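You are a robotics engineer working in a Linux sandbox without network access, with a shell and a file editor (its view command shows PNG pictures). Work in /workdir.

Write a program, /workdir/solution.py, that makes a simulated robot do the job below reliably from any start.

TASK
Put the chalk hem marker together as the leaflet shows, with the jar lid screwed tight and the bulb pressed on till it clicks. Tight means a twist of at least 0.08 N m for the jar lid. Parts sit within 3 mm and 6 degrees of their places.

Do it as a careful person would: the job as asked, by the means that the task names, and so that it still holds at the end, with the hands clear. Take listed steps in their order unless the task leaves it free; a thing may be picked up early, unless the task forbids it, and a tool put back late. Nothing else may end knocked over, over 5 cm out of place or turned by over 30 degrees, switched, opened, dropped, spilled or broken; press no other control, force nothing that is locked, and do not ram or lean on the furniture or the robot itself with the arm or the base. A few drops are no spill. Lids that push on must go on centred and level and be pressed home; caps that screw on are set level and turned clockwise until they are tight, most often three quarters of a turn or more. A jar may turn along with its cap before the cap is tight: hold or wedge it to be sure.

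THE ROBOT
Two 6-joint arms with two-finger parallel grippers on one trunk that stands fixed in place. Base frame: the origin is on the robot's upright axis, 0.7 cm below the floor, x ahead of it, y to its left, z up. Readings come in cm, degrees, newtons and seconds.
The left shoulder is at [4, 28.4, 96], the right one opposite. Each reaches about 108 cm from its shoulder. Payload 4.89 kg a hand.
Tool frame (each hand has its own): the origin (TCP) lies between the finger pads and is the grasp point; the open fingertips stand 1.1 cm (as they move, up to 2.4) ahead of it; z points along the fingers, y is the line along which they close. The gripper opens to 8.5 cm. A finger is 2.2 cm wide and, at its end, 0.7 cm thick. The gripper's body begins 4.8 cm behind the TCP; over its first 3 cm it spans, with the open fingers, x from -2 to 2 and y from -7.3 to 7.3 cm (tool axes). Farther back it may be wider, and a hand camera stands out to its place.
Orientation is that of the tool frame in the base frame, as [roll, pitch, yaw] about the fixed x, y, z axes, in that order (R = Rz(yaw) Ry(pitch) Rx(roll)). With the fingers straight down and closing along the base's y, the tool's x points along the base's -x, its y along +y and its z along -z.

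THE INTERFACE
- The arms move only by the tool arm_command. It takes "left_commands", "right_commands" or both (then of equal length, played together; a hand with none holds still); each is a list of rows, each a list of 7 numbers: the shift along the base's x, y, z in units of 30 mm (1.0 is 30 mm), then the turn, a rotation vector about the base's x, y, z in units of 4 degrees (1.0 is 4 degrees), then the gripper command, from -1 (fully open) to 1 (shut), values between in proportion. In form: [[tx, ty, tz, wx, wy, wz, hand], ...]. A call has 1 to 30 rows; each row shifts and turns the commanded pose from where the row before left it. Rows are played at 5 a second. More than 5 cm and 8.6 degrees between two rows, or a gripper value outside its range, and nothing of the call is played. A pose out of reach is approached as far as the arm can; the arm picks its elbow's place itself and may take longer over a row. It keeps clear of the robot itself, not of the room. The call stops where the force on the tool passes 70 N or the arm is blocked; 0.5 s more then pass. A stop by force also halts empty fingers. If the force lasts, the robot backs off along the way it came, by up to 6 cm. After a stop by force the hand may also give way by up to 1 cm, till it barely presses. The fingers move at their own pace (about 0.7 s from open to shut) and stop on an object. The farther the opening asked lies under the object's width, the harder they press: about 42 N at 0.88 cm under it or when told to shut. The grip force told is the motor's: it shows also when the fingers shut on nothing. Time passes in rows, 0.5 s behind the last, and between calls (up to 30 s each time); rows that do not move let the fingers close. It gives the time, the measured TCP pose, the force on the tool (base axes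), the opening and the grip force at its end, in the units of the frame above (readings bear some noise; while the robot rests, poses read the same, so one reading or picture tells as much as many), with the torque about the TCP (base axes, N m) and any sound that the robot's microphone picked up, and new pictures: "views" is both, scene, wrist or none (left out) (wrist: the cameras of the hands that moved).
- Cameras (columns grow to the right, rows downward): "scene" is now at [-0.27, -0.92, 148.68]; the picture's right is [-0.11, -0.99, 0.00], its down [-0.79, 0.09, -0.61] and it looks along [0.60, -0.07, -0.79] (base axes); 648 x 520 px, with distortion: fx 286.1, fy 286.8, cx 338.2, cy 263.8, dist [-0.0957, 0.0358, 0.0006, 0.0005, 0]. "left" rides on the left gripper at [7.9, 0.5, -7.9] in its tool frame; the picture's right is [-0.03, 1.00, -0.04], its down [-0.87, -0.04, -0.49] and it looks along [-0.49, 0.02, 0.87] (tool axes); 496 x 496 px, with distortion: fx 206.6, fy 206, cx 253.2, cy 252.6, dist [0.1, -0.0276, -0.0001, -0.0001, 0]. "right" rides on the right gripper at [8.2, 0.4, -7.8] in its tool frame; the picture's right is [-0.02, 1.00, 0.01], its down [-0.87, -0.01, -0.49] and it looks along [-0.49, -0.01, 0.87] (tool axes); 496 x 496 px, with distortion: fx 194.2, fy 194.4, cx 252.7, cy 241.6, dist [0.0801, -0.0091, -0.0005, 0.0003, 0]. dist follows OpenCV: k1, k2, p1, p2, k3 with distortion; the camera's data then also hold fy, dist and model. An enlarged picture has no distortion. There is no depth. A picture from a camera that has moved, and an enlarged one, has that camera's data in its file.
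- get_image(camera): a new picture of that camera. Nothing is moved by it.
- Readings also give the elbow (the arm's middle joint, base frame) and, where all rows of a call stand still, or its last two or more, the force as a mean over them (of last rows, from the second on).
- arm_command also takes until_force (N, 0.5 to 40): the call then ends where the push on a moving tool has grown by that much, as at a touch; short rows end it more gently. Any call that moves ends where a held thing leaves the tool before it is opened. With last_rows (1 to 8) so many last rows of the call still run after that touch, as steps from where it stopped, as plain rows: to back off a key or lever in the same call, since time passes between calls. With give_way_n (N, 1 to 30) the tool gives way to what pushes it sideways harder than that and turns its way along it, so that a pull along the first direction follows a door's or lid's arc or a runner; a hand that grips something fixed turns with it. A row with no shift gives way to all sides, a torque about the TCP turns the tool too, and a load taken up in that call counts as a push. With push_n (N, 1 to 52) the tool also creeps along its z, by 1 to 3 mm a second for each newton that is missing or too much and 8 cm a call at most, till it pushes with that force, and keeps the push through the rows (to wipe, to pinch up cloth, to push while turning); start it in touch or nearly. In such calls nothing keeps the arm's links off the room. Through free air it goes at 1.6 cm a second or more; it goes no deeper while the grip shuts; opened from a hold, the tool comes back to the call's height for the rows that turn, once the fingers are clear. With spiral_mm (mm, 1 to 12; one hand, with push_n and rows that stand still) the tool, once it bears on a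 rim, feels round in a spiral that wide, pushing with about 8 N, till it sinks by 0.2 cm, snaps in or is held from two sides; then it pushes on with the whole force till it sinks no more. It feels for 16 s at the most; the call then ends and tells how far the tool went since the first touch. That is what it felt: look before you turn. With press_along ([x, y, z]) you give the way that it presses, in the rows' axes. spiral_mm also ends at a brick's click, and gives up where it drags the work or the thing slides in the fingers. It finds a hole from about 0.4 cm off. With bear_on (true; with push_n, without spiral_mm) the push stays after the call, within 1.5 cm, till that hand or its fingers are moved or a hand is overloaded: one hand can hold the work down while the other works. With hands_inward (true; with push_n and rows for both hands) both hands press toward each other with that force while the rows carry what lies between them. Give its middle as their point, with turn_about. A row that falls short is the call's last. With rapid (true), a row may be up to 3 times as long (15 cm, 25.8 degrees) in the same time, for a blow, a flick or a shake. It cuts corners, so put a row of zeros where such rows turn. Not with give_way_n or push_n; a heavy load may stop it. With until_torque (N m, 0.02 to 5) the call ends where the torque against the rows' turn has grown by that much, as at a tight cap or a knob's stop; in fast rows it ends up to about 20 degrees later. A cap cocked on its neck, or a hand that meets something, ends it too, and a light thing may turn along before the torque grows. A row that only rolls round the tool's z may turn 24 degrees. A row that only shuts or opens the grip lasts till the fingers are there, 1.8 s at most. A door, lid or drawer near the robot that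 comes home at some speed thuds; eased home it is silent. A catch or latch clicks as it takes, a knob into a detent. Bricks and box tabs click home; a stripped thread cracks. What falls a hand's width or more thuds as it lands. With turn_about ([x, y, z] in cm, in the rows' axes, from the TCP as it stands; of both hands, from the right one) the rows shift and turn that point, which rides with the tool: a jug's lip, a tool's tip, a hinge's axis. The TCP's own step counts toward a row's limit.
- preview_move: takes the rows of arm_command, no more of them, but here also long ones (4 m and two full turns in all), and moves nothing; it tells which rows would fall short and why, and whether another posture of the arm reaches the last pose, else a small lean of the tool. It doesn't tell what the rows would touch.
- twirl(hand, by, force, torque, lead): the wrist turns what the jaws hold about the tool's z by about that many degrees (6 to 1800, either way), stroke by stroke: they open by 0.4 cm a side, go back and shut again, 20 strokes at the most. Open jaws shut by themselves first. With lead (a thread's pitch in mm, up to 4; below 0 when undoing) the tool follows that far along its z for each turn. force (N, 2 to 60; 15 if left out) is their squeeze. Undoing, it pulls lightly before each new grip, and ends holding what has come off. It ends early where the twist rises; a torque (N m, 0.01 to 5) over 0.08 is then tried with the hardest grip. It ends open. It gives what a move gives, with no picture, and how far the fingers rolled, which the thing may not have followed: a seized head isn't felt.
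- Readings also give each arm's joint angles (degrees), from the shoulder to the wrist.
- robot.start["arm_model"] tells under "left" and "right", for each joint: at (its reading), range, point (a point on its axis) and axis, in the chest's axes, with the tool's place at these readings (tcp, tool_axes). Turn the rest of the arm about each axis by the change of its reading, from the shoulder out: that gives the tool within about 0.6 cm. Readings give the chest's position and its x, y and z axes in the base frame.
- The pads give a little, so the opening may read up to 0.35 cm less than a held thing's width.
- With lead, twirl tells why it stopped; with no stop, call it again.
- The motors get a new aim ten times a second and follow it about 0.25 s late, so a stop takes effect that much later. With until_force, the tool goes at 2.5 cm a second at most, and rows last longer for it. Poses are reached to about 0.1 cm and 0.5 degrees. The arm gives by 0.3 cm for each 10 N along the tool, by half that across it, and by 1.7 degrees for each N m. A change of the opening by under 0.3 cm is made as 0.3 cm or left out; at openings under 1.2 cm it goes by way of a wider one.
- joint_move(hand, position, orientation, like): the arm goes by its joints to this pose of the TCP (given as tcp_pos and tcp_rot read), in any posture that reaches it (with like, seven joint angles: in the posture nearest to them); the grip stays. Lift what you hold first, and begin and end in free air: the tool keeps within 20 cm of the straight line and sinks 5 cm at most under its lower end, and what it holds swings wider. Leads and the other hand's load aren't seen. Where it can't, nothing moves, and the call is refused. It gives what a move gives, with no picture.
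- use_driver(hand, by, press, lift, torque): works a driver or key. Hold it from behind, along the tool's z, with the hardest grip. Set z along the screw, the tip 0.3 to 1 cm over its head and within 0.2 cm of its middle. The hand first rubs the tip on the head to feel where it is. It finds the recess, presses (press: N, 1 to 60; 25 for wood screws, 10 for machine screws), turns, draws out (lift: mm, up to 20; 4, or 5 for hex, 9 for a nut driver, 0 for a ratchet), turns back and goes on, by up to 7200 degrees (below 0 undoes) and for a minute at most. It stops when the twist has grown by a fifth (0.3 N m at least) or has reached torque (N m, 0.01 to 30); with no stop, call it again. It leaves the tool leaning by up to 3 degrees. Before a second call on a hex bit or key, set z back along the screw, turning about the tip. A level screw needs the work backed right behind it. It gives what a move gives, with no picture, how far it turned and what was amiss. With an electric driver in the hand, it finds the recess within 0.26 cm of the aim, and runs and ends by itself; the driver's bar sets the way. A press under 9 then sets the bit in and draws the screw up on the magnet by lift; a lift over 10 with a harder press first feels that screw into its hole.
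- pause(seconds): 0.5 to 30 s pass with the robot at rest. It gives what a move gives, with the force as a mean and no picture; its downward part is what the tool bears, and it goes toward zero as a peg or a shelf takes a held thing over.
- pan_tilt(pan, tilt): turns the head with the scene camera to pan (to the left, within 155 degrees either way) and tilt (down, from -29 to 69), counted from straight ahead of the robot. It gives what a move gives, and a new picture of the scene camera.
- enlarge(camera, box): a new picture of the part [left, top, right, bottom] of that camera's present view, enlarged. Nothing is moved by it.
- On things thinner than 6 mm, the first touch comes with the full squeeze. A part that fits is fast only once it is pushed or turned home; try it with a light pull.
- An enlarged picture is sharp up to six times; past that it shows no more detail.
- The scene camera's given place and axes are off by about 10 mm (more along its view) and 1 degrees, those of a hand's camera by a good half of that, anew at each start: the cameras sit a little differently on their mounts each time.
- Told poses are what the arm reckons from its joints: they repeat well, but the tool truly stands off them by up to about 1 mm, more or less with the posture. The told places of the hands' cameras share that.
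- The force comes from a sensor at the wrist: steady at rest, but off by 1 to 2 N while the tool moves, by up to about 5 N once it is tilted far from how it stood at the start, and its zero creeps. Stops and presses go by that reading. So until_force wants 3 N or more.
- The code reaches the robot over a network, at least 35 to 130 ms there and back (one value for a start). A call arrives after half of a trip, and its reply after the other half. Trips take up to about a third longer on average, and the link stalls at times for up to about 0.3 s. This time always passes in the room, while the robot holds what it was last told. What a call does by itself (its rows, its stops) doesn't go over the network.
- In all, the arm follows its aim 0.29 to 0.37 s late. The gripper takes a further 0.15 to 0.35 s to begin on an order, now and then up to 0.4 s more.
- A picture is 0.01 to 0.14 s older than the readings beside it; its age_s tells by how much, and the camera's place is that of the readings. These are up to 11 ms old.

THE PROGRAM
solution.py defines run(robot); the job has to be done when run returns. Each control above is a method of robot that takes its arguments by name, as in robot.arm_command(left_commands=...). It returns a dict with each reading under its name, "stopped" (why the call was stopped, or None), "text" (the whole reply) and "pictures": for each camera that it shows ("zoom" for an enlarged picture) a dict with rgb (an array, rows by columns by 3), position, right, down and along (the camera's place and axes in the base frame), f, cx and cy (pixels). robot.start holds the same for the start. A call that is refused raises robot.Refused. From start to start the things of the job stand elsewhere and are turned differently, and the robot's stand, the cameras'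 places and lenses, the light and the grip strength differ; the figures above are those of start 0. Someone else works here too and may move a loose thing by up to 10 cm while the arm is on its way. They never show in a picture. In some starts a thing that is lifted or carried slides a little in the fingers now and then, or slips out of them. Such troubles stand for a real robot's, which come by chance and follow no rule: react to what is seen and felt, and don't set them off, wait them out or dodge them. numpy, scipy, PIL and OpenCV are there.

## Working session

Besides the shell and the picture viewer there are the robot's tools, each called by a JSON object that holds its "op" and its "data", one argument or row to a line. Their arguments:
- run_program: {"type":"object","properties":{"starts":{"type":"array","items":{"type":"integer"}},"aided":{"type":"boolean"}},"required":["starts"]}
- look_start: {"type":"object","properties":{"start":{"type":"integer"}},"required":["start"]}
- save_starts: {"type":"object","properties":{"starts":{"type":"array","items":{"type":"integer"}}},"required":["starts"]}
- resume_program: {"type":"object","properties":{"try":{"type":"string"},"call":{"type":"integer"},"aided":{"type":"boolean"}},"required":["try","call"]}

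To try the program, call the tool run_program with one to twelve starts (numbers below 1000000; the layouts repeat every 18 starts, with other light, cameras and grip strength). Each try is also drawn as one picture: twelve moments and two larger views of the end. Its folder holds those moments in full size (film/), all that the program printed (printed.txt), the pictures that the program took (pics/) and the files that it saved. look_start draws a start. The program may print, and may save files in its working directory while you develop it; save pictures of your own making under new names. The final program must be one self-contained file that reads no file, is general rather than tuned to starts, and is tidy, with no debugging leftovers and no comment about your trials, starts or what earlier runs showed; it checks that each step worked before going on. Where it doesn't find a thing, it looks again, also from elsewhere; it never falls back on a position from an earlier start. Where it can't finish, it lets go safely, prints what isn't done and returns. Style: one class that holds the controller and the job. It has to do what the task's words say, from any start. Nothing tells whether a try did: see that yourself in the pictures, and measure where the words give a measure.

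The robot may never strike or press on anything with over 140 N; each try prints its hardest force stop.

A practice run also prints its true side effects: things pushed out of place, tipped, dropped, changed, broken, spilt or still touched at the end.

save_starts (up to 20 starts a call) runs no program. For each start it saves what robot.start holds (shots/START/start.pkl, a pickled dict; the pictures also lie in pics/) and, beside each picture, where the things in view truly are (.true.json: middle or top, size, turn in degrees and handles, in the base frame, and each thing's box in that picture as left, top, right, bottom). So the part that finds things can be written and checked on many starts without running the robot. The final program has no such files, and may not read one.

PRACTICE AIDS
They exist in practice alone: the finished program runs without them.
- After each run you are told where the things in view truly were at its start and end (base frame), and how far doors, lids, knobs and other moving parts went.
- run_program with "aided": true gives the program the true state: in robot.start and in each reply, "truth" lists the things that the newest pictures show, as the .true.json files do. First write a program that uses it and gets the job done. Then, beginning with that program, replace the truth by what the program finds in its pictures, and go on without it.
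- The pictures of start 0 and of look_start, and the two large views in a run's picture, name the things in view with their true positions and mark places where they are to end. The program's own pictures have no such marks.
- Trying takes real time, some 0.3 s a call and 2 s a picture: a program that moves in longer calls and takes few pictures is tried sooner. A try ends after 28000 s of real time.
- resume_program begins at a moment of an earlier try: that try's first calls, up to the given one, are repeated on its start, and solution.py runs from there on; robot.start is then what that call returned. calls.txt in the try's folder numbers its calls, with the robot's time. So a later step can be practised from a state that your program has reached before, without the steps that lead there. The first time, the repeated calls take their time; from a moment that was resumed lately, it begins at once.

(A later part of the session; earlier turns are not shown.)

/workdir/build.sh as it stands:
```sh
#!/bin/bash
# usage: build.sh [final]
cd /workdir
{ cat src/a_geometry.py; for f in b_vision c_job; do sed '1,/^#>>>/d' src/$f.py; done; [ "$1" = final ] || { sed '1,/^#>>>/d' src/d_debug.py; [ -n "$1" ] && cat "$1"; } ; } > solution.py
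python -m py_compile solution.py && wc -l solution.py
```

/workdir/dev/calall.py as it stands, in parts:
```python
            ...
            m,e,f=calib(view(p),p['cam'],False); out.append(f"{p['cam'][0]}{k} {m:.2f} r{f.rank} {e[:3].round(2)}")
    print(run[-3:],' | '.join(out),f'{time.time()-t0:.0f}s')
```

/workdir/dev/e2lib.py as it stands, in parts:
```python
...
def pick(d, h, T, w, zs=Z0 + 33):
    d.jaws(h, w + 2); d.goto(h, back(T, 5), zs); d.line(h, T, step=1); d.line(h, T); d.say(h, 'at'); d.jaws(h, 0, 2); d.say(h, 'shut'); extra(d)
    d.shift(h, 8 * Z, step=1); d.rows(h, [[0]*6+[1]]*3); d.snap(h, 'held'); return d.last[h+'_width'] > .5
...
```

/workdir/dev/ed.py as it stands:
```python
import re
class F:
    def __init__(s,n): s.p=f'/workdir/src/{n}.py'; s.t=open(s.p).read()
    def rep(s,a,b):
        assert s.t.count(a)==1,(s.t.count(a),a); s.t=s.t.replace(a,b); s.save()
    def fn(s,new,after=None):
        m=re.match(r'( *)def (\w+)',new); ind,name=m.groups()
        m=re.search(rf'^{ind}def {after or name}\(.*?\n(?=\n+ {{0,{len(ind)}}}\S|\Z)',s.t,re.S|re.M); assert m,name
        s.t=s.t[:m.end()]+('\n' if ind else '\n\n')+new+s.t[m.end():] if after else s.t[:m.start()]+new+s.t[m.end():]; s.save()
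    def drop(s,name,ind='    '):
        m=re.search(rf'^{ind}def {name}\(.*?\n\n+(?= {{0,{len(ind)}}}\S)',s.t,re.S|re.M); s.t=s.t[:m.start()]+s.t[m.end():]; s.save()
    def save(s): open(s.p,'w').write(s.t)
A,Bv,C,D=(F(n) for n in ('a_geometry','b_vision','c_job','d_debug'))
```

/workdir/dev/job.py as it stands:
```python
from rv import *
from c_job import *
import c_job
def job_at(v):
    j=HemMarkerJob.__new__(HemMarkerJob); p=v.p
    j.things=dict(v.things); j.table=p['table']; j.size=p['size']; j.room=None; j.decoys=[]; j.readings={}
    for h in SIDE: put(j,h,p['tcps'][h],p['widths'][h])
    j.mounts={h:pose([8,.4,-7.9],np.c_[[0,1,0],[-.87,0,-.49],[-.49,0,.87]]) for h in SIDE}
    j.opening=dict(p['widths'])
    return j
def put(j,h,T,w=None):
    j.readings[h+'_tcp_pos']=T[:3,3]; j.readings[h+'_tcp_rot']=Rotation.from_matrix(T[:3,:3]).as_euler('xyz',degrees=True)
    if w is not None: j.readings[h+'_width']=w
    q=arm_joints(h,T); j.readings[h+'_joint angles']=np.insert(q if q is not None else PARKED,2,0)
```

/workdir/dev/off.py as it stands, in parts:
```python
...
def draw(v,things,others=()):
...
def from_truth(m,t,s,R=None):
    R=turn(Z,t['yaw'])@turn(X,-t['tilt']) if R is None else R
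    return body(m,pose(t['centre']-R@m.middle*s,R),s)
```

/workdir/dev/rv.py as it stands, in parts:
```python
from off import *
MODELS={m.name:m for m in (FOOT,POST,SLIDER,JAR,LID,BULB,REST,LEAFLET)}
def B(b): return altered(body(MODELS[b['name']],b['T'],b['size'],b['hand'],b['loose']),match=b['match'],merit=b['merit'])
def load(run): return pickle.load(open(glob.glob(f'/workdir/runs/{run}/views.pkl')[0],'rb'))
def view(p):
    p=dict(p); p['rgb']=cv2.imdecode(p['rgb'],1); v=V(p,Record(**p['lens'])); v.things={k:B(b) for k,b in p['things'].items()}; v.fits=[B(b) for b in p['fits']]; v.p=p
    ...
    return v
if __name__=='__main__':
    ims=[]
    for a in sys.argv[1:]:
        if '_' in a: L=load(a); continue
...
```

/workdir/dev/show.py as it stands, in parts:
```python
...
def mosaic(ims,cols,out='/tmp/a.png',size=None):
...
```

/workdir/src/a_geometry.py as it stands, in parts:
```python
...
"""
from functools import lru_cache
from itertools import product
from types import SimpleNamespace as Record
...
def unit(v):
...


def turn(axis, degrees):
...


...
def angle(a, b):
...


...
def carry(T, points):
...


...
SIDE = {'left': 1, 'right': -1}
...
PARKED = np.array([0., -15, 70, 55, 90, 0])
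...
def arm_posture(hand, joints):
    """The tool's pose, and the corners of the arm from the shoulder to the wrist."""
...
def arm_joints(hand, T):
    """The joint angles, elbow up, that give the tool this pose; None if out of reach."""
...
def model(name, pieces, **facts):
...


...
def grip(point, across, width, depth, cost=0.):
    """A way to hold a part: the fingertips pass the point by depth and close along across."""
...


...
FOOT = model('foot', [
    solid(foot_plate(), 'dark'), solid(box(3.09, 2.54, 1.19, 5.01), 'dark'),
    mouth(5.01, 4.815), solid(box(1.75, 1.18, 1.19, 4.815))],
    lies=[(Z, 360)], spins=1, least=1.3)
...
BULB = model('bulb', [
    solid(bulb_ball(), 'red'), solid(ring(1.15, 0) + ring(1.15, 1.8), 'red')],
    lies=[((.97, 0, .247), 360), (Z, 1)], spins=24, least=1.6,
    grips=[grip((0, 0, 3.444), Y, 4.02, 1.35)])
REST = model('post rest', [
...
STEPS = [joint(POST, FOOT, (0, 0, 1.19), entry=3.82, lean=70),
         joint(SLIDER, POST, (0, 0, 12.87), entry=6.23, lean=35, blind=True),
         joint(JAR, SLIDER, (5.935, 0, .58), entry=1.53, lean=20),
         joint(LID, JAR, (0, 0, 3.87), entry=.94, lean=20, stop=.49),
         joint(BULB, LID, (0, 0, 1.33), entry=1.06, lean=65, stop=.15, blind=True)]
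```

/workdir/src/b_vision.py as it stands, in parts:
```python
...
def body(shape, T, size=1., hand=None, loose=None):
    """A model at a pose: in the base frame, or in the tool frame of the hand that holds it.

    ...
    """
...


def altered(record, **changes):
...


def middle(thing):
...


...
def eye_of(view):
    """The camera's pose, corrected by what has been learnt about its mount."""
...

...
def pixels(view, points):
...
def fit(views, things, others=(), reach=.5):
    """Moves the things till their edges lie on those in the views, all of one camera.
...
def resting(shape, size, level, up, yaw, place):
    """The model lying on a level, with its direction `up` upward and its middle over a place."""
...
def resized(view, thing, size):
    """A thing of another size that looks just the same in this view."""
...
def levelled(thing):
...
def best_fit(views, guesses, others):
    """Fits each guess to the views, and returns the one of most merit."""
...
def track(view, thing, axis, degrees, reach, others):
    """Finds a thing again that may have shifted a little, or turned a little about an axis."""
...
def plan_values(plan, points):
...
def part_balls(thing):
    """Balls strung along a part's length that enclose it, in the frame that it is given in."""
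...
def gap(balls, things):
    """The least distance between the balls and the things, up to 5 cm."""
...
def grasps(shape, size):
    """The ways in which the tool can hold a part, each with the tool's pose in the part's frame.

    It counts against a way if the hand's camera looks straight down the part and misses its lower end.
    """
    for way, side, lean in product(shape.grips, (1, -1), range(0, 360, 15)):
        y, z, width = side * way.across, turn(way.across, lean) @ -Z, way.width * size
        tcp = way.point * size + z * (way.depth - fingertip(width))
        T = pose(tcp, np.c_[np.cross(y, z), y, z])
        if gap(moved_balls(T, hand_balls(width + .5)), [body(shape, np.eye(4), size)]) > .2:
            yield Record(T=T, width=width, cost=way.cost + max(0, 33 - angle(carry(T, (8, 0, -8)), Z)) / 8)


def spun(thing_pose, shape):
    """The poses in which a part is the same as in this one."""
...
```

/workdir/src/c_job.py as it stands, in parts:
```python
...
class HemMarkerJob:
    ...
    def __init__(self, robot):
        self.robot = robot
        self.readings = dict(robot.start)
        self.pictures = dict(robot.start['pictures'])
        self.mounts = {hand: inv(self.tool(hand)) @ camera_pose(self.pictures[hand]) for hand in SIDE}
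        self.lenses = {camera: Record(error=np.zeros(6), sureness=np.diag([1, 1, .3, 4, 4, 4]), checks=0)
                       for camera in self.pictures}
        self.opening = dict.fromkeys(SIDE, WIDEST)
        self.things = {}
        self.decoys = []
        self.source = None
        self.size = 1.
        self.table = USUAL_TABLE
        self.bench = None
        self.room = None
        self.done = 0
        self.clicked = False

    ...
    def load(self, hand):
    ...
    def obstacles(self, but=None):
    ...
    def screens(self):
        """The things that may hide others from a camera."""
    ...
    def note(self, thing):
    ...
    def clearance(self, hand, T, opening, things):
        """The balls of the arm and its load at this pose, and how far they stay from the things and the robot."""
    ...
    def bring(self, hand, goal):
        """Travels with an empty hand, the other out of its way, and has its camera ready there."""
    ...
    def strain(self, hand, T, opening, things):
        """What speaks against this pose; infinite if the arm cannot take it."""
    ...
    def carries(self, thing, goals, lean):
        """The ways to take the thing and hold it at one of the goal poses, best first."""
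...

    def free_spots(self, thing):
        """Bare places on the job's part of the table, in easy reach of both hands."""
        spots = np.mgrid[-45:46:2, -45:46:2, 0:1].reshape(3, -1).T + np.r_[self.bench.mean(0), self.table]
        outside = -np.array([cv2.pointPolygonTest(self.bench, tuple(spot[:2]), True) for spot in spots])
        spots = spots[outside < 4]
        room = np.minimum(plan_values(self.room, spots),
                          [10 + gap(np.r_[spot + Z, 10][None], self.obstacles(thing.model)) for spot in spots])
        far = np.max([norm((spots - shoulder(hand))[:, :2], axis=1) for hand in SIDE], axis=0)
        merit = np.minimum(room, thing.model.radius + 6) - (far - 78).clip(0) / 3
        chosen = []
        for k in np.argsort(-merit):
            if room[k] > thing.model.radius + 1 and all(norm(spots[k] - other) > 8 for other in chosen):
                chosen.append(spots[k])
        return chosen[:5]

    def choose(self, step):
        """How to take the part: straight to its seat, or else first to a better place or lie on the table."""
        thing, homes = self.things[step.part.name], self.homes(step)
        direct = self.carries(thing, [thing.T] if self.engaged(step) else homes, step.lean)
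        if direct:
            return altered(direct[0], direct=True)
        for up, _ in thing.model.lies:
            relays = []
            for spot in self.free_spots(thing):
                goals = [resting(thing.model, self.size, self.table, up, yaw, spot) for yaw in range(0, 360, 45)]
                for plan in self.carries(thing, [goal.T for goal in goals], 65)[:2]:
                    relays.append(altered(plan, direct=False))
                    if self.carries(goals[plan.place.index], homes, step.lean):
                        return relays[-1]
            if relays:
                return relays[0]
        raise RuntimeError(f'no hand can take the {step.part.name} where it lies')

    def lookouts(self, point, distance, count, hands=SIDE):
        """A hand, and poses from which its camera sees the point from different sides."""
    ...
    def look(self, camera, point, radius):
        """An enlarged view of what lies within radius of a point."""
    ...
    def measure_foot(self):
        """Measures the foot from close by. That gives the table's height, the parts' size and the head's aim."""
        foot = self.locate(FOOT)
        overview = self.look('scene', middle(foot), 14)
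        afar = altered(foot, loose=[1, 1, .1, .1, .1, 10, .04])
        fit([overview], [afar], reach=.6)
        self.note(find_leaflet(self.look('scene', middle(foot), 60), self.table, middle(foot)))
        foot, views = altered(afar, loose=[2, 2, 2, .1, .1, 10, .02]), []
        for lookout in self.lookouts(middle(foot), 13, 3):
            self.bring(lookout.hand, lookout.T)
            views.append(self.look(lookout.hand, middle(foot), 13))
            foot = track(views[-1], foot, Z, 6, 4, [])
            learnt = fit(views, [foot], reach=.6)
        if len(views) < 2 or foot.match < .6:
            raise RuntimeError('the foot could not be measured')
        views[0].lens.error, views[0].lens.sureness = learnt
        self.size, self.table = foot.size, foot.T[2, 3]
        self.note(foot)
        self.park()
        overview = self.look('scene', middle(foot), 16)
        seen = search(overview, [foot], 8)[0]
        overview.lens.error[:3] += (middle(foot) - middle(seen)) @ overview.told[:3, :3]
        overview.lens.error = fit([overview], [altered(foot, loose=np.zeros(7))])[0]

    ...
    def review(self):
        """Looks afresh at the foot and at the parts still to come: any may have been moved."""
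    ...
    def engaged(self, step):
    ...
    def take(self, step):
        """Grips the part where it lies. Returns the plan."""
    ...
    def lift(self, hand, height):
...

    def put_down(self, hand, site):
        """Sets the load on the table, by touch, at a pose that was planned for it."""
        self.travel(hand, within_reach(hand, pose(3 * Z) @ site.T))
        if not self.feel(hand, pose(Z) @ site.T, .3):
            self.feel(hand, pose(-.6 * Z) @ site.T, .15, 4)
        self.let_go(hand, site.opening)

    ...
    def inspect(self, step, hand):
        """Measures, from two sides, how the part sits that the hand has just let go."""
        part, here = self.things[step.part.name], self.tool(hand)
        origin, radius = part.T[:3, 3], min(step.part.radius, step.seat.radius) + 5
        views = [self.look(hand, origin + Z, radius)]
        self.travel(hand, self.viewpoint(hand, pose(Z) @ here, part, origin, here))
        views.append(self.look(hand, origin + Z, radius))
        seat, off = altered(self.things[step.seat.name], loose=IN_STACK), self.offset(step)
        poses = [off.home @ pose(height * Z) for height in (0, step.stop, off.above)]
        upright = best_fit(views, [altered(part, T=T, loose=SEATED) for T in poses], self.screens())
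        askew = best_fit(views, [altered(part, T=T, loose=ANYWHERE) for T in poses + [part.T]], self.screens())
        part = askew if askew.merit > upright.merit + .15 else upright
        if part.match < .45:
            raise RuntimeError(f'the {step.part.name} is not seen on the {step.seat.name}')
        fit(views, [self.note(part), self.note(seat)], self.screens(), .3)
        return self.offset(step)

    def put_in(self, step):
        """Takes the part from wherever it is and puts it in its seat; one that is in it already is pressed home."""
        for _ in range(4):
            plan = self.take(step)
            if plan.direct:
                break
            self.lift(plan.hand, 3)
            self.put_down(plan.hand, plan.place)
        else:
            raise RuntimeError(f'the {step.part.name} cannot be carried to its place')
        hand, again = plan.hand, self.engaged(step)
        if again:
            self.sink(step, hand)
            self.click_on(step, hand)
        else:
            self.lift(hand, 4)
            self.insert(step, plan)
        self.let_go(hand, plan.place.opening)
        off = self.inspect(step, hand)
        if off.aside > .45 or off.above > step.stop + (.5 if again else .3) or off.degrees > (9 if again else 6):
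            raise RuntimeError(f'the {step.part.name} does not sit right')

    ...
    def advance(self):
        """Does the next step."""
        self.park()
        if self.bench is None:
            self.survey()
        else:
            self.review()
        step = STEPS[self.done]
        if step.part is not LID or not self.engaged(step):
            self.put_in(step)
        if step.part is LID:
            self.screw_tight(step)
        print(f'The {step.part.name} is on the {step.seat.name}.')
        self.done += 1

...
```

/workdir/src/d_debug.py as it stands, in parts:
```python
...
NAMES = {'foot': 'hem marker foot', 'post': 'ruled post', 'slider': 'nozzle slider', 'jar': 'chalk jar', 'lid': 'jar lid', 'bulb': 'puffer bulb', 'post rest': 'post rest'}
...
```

```bash
cd /workdir/dev && python - <<'E'
from ed import *
C.rep('''        afar = altered(foot, loose=[1, 1, .1, .1, .1, 10, .04])
''','''        afar = altered(levelled(foot), loose=[1, 1, .1, 0, 0, 10, .04])
''')
C.rep('''        foot, views = altered(afar, loose=[2, 2, 2, .1, .1, 10, .02]), []
        for lookout in self.lookouts(middle(foot), 13, 3):
            self.bring(lookout.hand, lookout.T)
            views.append(self.look(lookout.hand, middle(foot), 13))
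            foot = track(views[-1], foot, Z, 6, 4, [])
            learnt = fit(views, [foot], reach=.6)
        if len(views) < 2 or foot.match < .6:
            raise RuntimeError('the foot could not be measured')
        views[0].lens.error, views[0].lens.sureness = learnt
''','''        foot, views = altered(afar, loose=[2, 2, 2, 0, 0, 10, .02]), []
        for lookout in self.lookouts(middle(foot), 13, 3):
            self.bring(lookout.hand, lookout.T)
            views.append(self.look(lookout.hand, middle(foot), 13))
            seen = max((track(views[-1], altered(guess, loose=foot.loose), Z, 6, 5, []) for guess in (afar, foot)),
                       key=lambda thing: thing.merit)
            foot = best_fit(views, [foot] + [resized(views[-1], seen, size) for size in np.arange(.91, 1.1, .03)], [])
        if len(views) < 2 or foot.match < .68:
            raise RuntimeError('the foot could not be measured')
        views[0].lens.error, views[0].lens.sureness = fit(views, [foot], reach=.2)
''')
E
python - <<'E'
from job import *
L=load('016_start123'); v=view(L[-1]); j=job_at(v); st=STEPS[4]; thing=j.things['bulb']
print(middle(thing), thing.T[:3,2], j.things['leaflet'].T, j.table)
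others=j.obstacles(BULB)
for g in grasps(BULB,thing.size):
    for k,T in enumerate(spun(thing.T,BULB)):
        T=T@g.T
        if abs(T[2,1])<.13 and -T[2,2]>np.cos(np.radians(68)) and g.T[1,1]>0:
            r=[]
            for h in SIDE:
                q=arm_joints(h,T)
                if q is None: r.append(None); continue
                b,_=j.clearance(h,T,4.8,others); r.append({o.model.name:round(gap(b,[o]),1) for o in others if gap(b,[o])<1}|{'s':round(j.strain(h,T,4.8,others),1)})
            print('place lean',round(angle(g.T[:3,2],-Z)),'pick lean',round(angle(T[:3,2],-Z)),'cam',T[:3,0].round(1),r)
mosaic([draw(view(L[k]),[j.things['leaflet']]) for k in (10,)]+[v.rgb],2)
E
```

```text
[72.786 18.535 75.178] [-0.525 -0.816  0.243] [[ 0.669  0.314 -0.674 76.098]
 [-0.743  0.283 -0.606 24.794]
 [ 0.     0.906  0.423 73.586]
 [ 0.     0.     0.     1.   ]] 73.58576158060676
place lean 15 pick lean 61 cam [-0.2 -0.4 -0.9] [{'foot': np.float64(-1.9), 'post': np.float64(-1.5), 'slider': np.float64(-1.6), 'jar': np.float64(-0.6), 'lid': np.float64(0.7), 's': inf}, {'foot': np.float64(-1.9), 'post': np.float64(-0.7), 'slider': np.float64(-0.8), 's': inf}]
place lean 30 pick lean 46 cam [-0.4 -0.6 -0.7] [{'foot': np.float64(-1.7), 'post': np.float64(-2.1), 'slider': np.float64(-2.5), 'jar': np.float64(-1.3), 'lid': np.float64(-0.8), 's': inf}, {'foot': np.float64(-1.7), 'post': np.float64(-0.6), 'slider': np.float64(-1.6), 'jar': np.float64(-0.6), 'lid': np.float64(0.1), 's': inf}]
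place lean 45 pick lean 31 cam [-0.5 -0.7 -0.5] [{'foot': np.float64(0.9), 'post': np.float64(-1.4), 'slider': np.float64(-1.8), 'jar': np.float64(-1.3), 'lid': np.float64(-1.6), 's': inf}, {'foot': np.float64(0.9), 'post': np.float64(-2.0), 'slider': np.float64(-2.4), 'jar': np.float64(-1.3), 'lid': np.float64(-1.6), 's': inf}]
place lean 60 pick lean 16 cam [-0.5 -0.8 -0.3] [{'foot': np.float64(0.8), 'slider': np.float64(-1.8), 'jar': np.float64(0.1), 'lid': np.float64(-0.1), 's': inf}, {'foot': np.float64(0.8), 'post': np.float64(-2.4), 'slider': np.float64(-1.8), 'jar': np.float64(-0.2), 'lid': np.float64(-0.3), 's': inf}]
place lean 75 pick lean 1 cam [-0.5 -0.8 -0. ] [{'slider': np.float64(-0.1), 's': np.float64(5.4)}, {'slider': np.float64(-0.1), 'lid': np.float64(0.6), 's': np.float64(5.4)}]
place lean 90 pick lean 14 cam [-0.5 -0.8  0.2] [{'slider': np.float64(-0.2), 's': inf}, None]
place lean 105 pick lean 29 cam [-0.5 -0.7  0.5] [{'leaflet': np.float64(-1.5), 'slider': np.float64(0.6), 's': inf}, None]
place lean 120 pick lean 44 cam [-0.4 -0.6  0.7] [{'leaflet': np.float64(-8.4), 's': inf}, None]
place lean 135 pick lean 59 cam [-0.3 -0.4  0.9] [{'leaflet': np.float64(-11.1), 's': inf}, None]
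place lean 135 pick lean 59 cam [ 0.3  0.4 -0.9] [{'leaflet': np.float64(-11.1), 's': inf}, None]
place lean 120 pick lean 44 cam [ 0.4  0.6 -0.7] [{'leaflet': np.float64(-8.4), 's': inf}, None]
place lean 105 pick lean 29 cam [ 0.5  0.7 -0.5] [{'leaflet': np.float64(-6.3), 's': inf}, None]
place lean 90 pick lean 14 cam [ 0.5  0.8 -0.2] [{'leaflet': np.float64(-3.6), 's': inf}, None]
place lean 75 pick lean 1 cam [0.5 0.8 0. ] [{'leaflet': np.float64(-0.5), 's': inf}, {'leaflet': np.float64(-0.5), 'lid': np.float64(0.6), 's': inf}]
place lean 60 pick lean 16 cam [0.5 0.8 0.3] [{'slider': np.float64(-1.8), 'jar': np.float64(0.1), 'lid': np.float64(-0.1), 's': inf}, {'post': np.float64(-2.4), 'slider': np.float64(-1.8), 'jar': np.float64(-0.2), 'lid': np.float64(-0.3), 's': inf}]
place lean 45 pick lean 31 cam [0.5 0.7 0.5] [{'post': np.float64(-1.4), 'slider': np.float64(-1.8), 'jar': np.float64(-1.3), 'lid': np.float64(-1.6), 's': inf}, {'post': np.float64(-2.0), 'slider': np.float64(-2.4), 'jar': np.float64(-1.3), 'lid': np.float64(-1.6), 's': inf}]
place lean 30 pick lean 46 cam [0.4 0.6 0.7] [{'post': np.float64(-2.1), 'slider': np.float64(-2.5), 'jar': np.float64(-1.3), 'lid': np.float64(-0.8), 's': inf}, {'post': np.float64(-0.6), 'slider': np.float64(-1.6), 'jar': np.float64(-0.6), 'lid': np.float64(0.1), 's': inf}]
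place lean 15 pick lean 61 cam [0.2 0.4 0.9] [{'foot': np.float64(-0.0), 'post': np.float64(-1.5), 'slider': np.float64(-1.6), 'jar': np.float64(-0.6), 'lid': np.float64(0.7), 's': inf}, {'foot': np.float64(-1.1), 'post': np.float64(-0.7), 'slider': np.float64(-0.8), 's': inf}]
```

View /tmp/a.png

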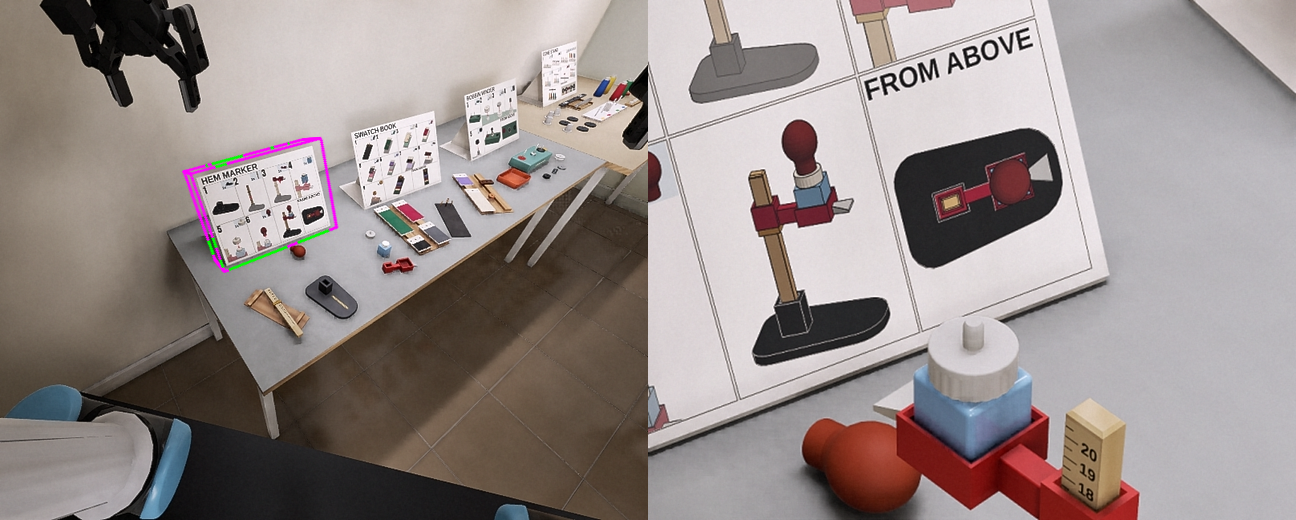

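```bash
cd /workdir/dev && python - <<'E'
from job import *
ims={}
for run in ('016_start118','016_start119','016_start120','016_start122','016_start123'):
    for k,p in enumerate(load(run)):
        tr=p['truth'].get('ruled post')
        if not tr or tr['tilt']>5 or p['cam']=='scene' and p['f']<900: continue
        R=turn(Z,tr['yaw']); d=unit(np.array(p['position'])-tr['centre'])@R
        key=(int(abs(d[1])>abs(d[0])), int(d[int(abs(d[1])>abs(d[0]))]>0))
        v=view(p); at=pixels(v,carry(inv(eye_of(v)),np.array(tr['centre'])+[[0,0,8],[0,0,-5]]))
        if (at<0).any() or (at>v.extent).any(): continue
        s=max(abs(d[:2]))*norm(at[0]-at[1])
        if s>ims.get(key,(0,))[0]: ims[key]=(s,run,k,v.rgb)
for k in sorted(ims): print(k,ims[k][:3])
mosaic([cv2.resize(ims[k][3],(480,440)) for k in sorted(ims)],4)
E
```

```text
(0, 0) (np.float64(41.84645060823075), '016_start119', 35)
(0, 1) (np.float64(163.80190022967088), '016_start120', 83)
(1, 0) (np.float64(252.7511187437221), '016_start118', 29)
(1, 1) (np.float64(118.97400089256831), '016_start118', 42)
```

View /tmp/a.png

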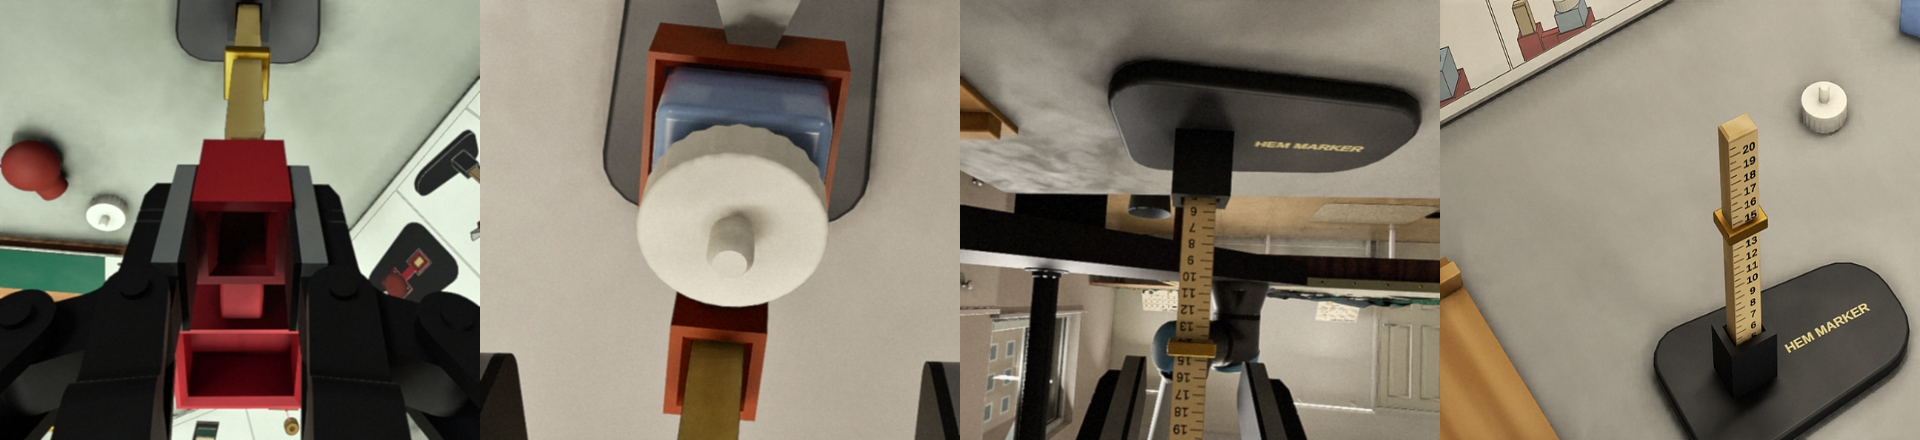

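```bash
cd /workdir/dev && python - <<'E'
from ed import *
A.rep("from functools import lru_cache\n","from copy import copy\nfrom functools import lru_cache\n")
A.rep('''    grips=[grip((0, 0, 3.444), Y, 4.02, 1.35)])''','''    grips=[grip((0, 0, 3.444), Y, 4.02, 1.35),
           *(grip((0, 0, 3.444), turn(X, slant) @ Y, 4.17, 1., 6) for slant in (-30, 30))])''')
Bv.rep('''        y, z, width = side * way.across, turn(way.across, lean) @ -Z, way.width * size
''','''        y, width = side * way.across, way.width * size
        z = turn(way.across, lean) @ unit(y * y[2] - Z)
''')
C.fn('''    def foresee(self, step):
        """A copy of the job with the marker built up as far as it will be at this step."""
        future = copy(self)
        future.things = dict(self.things)
        for earlier in STEPS[self.done:]:
            if earlier.part is step.part:
                return future
            future.things[earlier.part.name] = body(earlier.part, future.homes(earlier)[0], self.size)

    def awkward(self, step):
        """Whether the part, left where it is, will be hard to take straight to its seat when its turn comes."""
        future = self.foresee(step)
        plans = future.carries(self.things[step.part.name], future.homes(step), step.lean)
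        return not any(plan.pick.cost + plan.grasp.cost < 6 for plan in plans)
''',after='homes')
C.fn('''    def choose(self, step):
        """How to take the part: straight to its seat if its turn has come, else to a better place on the table."""
        thing, future = self.things[step.part.name], self.foresee(step)
        homes = future.homes(step)
        if step.part is STEPS[self.done].part:
            if direct := self.carries(thing, [thing.T] if self.engaged(step) else homes, step.lean):
                return altered(direct[0], direct=True)
        for up, _ in thing.model.lies:
            relays = []
            for spot in self.free_spots(thing, future.obstacles(step.part) + self.obstacles(step.part)):
                goals = [resting(thing.model, self.size, self.table, up, yaw, spot) for yaw in range(0, 360, 45)]
                for plan in self.carries(thing, [goal.T for goal in goals], 65)[:2]:
                    relays.append(altered(plan, direct=False))
                    if future.carries(goals[plan.place.index], homes, step.lean):
                        return relays[-1]
            if relays:
                return relays[0]
        raise RuntimeError(f'no hand can take the {step.part.name} where it lies')
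''')
C.rep('''    def free_spots(self, thing):
        """Bare places on the job's part of the table, in easy reach of both hands."""''','''    def free_spots(self, thing, others):
        """Bare places on the job's part of the table, away from the others and in easy reach of both hands."""''')
C.rep('''        room = np.minimum(plan_values(self.room, spots),
                          [10 + gap(np.r_[spot + Z, 10][None], self.obstacles(thing.model)) for spot in spots])
''','''        apart = np.array([10 + gap(np.r_[spot + Z, 10][None], others) for spot in spots])
        room = np.minimum(plan_values(self.room, spots), apart)
''')
C.rep("merit = np.minimum(room, thing.model.radius + 6) - (far - 78).clip(0) / 3","merit = np.minimum(room, thing.model.radius + 6) + apart / 3 - (far - 78).clip(0) / 3")
C.rep('''        fit(views, [self.note(part), self.note(seat)], self.screens(), .3)
''','''        fit(views, [self.note(part), self.note(seat)], self.screens(), .3)
        # The next part must face the way the foot does, whichever way round this one went in.
        part.T = max(spun(part.T, step.part), key=lambda T: T[:3, 0] @ seat.T[:3, 0])
''')
C.fn('''    def set_aside(self, plan):
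        self.lift(plan.hand, 3)
        self.put_down(plan.hand, plan.place)

    def make_room(self):
        """Sets aside, once each, later parts that the marker would shut in or that crowd the next part."""
        current = STEPS[self.done]
        for step in STEPS[self.done + 1:]:
            crowds = gap(part_balls(self.things[step.part.name]), [self.things[current.part.name]]) < 2
            if step.part.name not in self.shifted and (self.awkward(step) or crowds and self.awkward(current)):
                self.shifted.add(step.part.name)
                self.set_aside(self.take(step))
''',after='put_down')
C.rep('''            self.lift(plan.hand, 3)
            self.put_down(plan.hand, plan.place)
        else:''','''            self.set_aside(plan)
        else:''')
C.rep("        self.decoys = []\n","        self.decoys = []\n        self.shifted = set()\n")
C.rep('''            self.review()
        step = STEPS[self.done]
''','''            self.review()
        self.make_room()
        step = STEPS[self.done]
''')
E
cat > awk.py <<'E'
from job import *
for d in sorted(glob.glob('/workdir/runs/01[456]*/views.pkl')):
    run=d.split('/')[-2]; L=load(run)
    ks=[k for k,p in enumerate(L) if 'bulb' in p['things'] and p['cam']!='scene']
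    if not ks: continue
    j=job_at(view(L[ks[0]])); j.done=0; out=[]; t0=time.time()
    for h in SIDE: put(j,h,arm_posture(h,PARKED)[0])
    for st in STEPS:
        f=j.foresee(st); P=f.carries(j.things[st.part.name],f.homes(st),st.lean)
        out.append(f'{st.part.name} '+(f'{min(p.pick.cost+p.grasp.cost for p in P):.1f} ({P[0].hand[0]} {P[0].grasp.cost:.0f} {P[0].pick.cost:.1f} {P[0].place.cost:.1f})' if P else 'NONE'))
    print(run[-3:],' | '.join(out),f'{time.time()-t0:.0f}s')
E
python awk.py
```

```text
108 post 1.2 (l 0 1.8 2.1) | slider 0.9 (r 0 0.9 1.5) | jar 0.9 (r 0 0.8 1.5) | lid 0.9 (r 0 0.9 1.3) | bulb 1.1 (r 0 1.1 3.4) 2s
111 post 2.4 (l 1 2.2 2.2) | slider 1.0 (r 0 1.0 1.6) | jar 0.8 (r 0 0.8 1.6) | lid 0.8 (l 0 0.8 1.3) | bulb 1.3 (r 0 1.7 2.3) 3s
112 post 2.3 (r 1 2.4 2.2) | slider 1.0 (r 0 1.0 1.6) | jar 1.0 (r 0 0.9 1.6) | lid 1.0 (r 0 1.0 1.3) | bulb 1.0 (r 0 1.5 2.4) 2s
117 post 2.2 (l 1 1.9 2.3) | slider 14.6 (r 6 8.6 2.2) | jar 0.9 (l 0 1.0 1.5) | lid 1.0 (l 0 1.2 1.2) | bulb 1.0 (r 0 1.5 2.3) 2s
108 post 1.5 (l 0 2.4 2.2) | slider 0.9 (r 0 0.9 1.6) | jar 0.8 (r 0 0.8 1.6) | lid 0.9 (r 0 0.9 1.3) | bulb 1.1 (r 0 2.0 2.3) 2s
110 post 2.3 (l 1 2.4 2.4) | slider 0.8 (l 0 0.8 2.0) | jar 1.2 (r 0 1.2 2.2) | lid 0.7 (r 0 0.7 1.2) | bulb NONE 2s
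111 post 2.4 (l 1 2.2 2.2) | slider 1.0 (r 0 1.0 1.6) | jar 0.8 (r 0 0.8 1.6) | lid 0.8 (l 0 0.8 1.3) | bulb 1.3 (r 0 1.7 2.3) 3s
113 post 2.4 (r 1 2.1 2.8) | slider 1.1 (r 0 1.2 1.7) | jar 0.9 (r 0 0.9 1.6) | lid 1.0 (r 0 1.0 1.2) | bulb 1.0 (r 0 2.0 1.6) 2s
114 post 1.3 (l 0 1.9 2.3) | slider 0.9 (r 0 0.9 1.6) | jar 0.9 (l 0 0.9 1.6) | lid 0.8 (r 0 0.8 1.2) | bulb 1.4 (r 0 2.0 2.3) 3s
115 post 1.3 (r 0 2.1 2.2) | slider 0.9 (r 0 0.9 2.2) | jar 1.0 (r 0 1.0 1.6) | lid 0.9 (r 0 0.9 1.3) | bulb 3.5 (r 2 1.2 3.1) 2s
118 post 2.8 (l 1 1.8 3.6) | slider 0.8 (l 0 0.9 1.6) | jar 0.8 (l 0 0.9 1.6) | lid 0.8 (l 0 0.8 1.2) | bulb 0.9 (r 0 0.9 3.5) 3s
119 post 2.3 (r 1 1.3 3.6) | slider 0.8 (r 0 0.8 1.6) | jar 0.9 (l 0 0.9 1.5) | lid 1.1 (r 0 1.1 1.2) | bulb 3.4 (r 2 1.0 3.2) 2s
120 post 1.2 (l 0 2.0 2.2) | slider 0.9 (l 0 1.2 1.6) | jar 0.9 (l 0 0.9 1.6) | lid 0.9 (r 0 0.9 1.3) | bulb 1.7 (r 0 1.7 3.7) 3s
122 post 2.4 (l 1 1.4 3.6) | slider 1.3 (l 0 1.4 1.6) | jar 0.8 (r 0 0.8 1.7) | lid 0.8 (r 0 0.8 1.2) | bulb 0.9 (r 0 2.0 1.5) 3s
123 post 2.4 (l 1 2.0 2.6) | slider 1.3 (r 0 1.5 1.6) | jar 0.8 (r 0 0.8 1.6) | lid 0.8 (r 0 0.8 1.2) | bulb 1.5 (l 0 1.5 3.5) 2s
124 post 1.4 (l 0 2.3 2.3) | slider 0.8 (l 0 0.9 1.6) | jar 1.2 (l 0 1.2 1.6) | lid 0.7 (r 0 0.7 1.3) | bulb 1.4 (r 0 1.8 2.3) 3s
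125 post 1.3 (l 0 1.3 3.9) | slider 0.9 (r 0 0.9 1.7) | jar 1.0 (l 0 0.9 1.6) | lid 1.0 (r 0 1.0 1.3) | bulb 1.4 (r 0 1.9 2.3) 3s
```

```bash
cd /workdir && cat > dev/judge.py <<'E'
"""Judges the end state from the last truths that an aided run logged."""
from job import *
for d in sorted(glob.glob(f'/workdir/runs/{sys.argv[1]}*/views.pkl')):
    run=d.split('/')[-2]; L=load(run); S={}
    for p in L: S.update(p['truth'])
    f=S[NAMES['foot']]; s=f['size'][0]/15.69; F=from_truth(FOOT,f,s)
    print(run[-3:],' '.join(f"{n} {(carry(inv(F.T),S[NAMES[n]]['centre'])/s).round(2)} {S[NAMES[n]]['tilt']}" for n in ('post','slider','jar','lid','bulb')))
E
cd dev && python judge.py 01; cd ..; ./build.sh
```

```text
108 post [ 0.03 -0.07 10.66] 0 slider [ -5.44 -13.98   1.38] 0 jar [-14.85  -5.9    2.4 ] 0 lid [-24.1    1.69   1.28] 0 bulb [ 11.5  -19.91   1.89] 76
t19 post [-1.17 -1.16 10.12] 8 slider [-6.05 -1.7  13.98] 9 jar [-8.36 -1.97 15.41] 71 lid [-10.75  -2.12  16.28] 71 bulb [-6.46 19.56  3.58] 76
108 post [ 0.03 -0.07 10.66] 0 slider [ 1.9  -0.25 24.82] 0 jar [-23.51  -4.81   2.4 ] 0 lid [-24.1    1.69   1.28] 0 bulb [ 11.5  -19.91   1.89] 76
111 post [  7.16 -11.45   2.3 ] 90 slider [16.67 29.01  1.4 ] 0 jar [-3.39 22.83  2.4 ] 0 lid [18.68 -2.85  1.2 ] 0 bulb [ 7.6  12.98  1.8 ] 75
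112 post [ 5.62 14.59  2.21] 90 slider [-21.51 -29.87   1.32] 0 jar [-11.87  -7.52   2.41] 0 lid [ -4.09 -29.63   1.22] 0 bulb [ -3.59 -23.32   1.81] 76
117 post [-0.01 -0.01 10.74] 0 slider [-19.28 -23.52   1.33] 0 jar [-10.63  10.62   2.41] 0 lid [  1.12 -12.42   1.23] 0 bulb [-21.79  -7.7    1.82] 76
121 post [-0.07  0.05 10.73] 1 slider [-4.46  0.17 15.23] 2 jar [-6.01  0.17 16.57] 2 lid [-6.13  0.12 19.25] 2 bulb [-6.22  0.16 22.21] 2
t19 post [ 0.1  -0.1  10.69] 1 slider [ 4.42 -0.14 15.17] 2 jar [ 6.13 -0.12 16.54] 2 lid [ 6.22 -0.16 19.17] 2 bulb [ 6.3  -0.19 22.19] 2
108 post [ 0.13  0.02 10.68] 1 slider [ 4.43  0.16 15.25] 2 jar [ 6.15  0.18 16.58] 2 lid [ 6.24  0.19 19.24] 2 bulb [-18.12 -12.86   1.74] 68
111 post [ 0.07  0.02 10.75] 1 slider [ 4.42 -0.04 15.28] 2 jar [ 6.14 -0.02 16.59] 2 lid [ 6.14 -0.02 19.3 ] 2 bulb [ 7.6  12.98  1.8 ] 75
112 post [ 0.12  0.02 10.6 ] 1 slider [ 4.5   0.   15.14] 2 jar [ 6.09 -0.02 16.52] 2 lid [ 6.2   0.06 19.18] 2 bulb [ 6.3   0.05 22.14] 2
117 post [ 0.08 -0.05 10.74] 1 slider [ 4.51  0.02 15.25] 2 jar [ 6.13  0.05 16.63] 2 lid [122.74  49.79 -70.85] 85 bulb [-21.79  -7.7    1.82] 76
108 post [ 0.12  0.04 10.66] 1 slider [ 4.43  0.06 15.24] 2 jar [-14.85  -5.9    2.4 ] 0 lid [-24.1    1.69   1.28] 0 bulb [ 11.5  -19.91   1.89] 76
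110 post [ 0.   -0.01 10.7 ] 0 slider [ 5.13 27.16  1.41] 0 jar [13.08  5.08  2.41] 0 lid [-3.14 16.45  1.21] 0 bulb [-9.58 24.68  1.91] 76
111 post [ 0.06 -0.08 10.75] 1 slider [ 4.41 -0.14 15.28] 2 jar [ 6.13 -0.12 16.59] 2 lid [ 6.23 -0.13 19.3 ] 2 bulb [ 6.32 -0.24 22.32] 2
113 post [ 0.13 -0.09 10.64] 1 slider [ 4.54 -0.15 15.23] 2 jar [ 6.16 -0.11 16.57] 2 lid [ 6.26 -0.11 19.15] 2 bulb [ 6.36 -0.11 22.21] 2
114 post [ 0.03 -0.01 10.7 ] 0 slider [ 17.66 -28.9    1.41] 0 jar [27.55 -3.39  2.5 ] 0 lid [ 26.59 -21.32   1.31] 0 bulb [ 16.81 -15.27   1.91] 76
115 post [ 0.1  -0.03 10.7 ] 1 slider [ 4.51  0.05 15.26] 2 jar [ 6.11  0.03 16.58] 2 lid [ 6.24  0.1  19.21] 2 bulb [ 6.34  0.06 22.24] 2
116 post [3.29 9.17 2.21] 90 slider [  1.84 -18.56   1.34] 0 jar [ 14.44 -17.45   2.41] 0 lid [ 17.46 -44.75   1.24] 0 bulb [23.02 -7.99  1.82] 76
118 post [-0.12 -0.04 10.76] 1 slider [-4.52 -0.02 15.24] 2 jar [-6.14 -0.03 16.67] 2 lid [-6.22  0.02 19.32] 2 bulb [-6.36 -0.01 22.27] 2
119 post [-0.05 -0.04 10.69] 1 slider [-4.48 -0.07 15.31] 2 jar [-6.07 -0.04 16.65] 2 lid [-6.17 -0.07 19.25] 2 bulb [-6.26 -0.09 22.24] 2
120 post [ 0.11 -0.02 10.7 ] 1 slider [ 4.46 -0.02 15.26] 2 jar [ 6.12 -0.08 16.58] 2 lid [ 6.22 -0.06 19.21] 2 bulb [ 6.32 -0.04 22.24] 2
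122 post [-0.06 -0.   10.74] 1 slider [-4.46  0.03 15.19] 2 jar [-6.05  0.09 16.55] 2 lid [-6.18  0.08 19.26] 2 bulb [-6.26  0.14 22.26] 2
123 post [-0.06 -0.02 10.7 ] 1 slider [-4.41  0.11 15.2 ] 2 jar [-6.07  0.04 16.6 ] 2 lid [-6.21  0.06 19.19] 2 bulb [-17.19   4.94   1.81] 76
124 post [-0.13  0.02 10.68] 1 slider [-4.43  0.01 15.25] 2 jar [-6.04 -0.05 16.58] 2 lid [24.05 -4.31  1.17] 0 bulb [29.4   6.17  1.84] 76
125 post [-0.  -0.  10.7] 0 slider [  1.11 -13.87   1.39] 0 jar [ 1.11 11.61  2.4 ] 0 lid [17.15  1.91  1.19] 0 bulb [30.08 -0.94  1.9 ] 76
1645 solution.py
```

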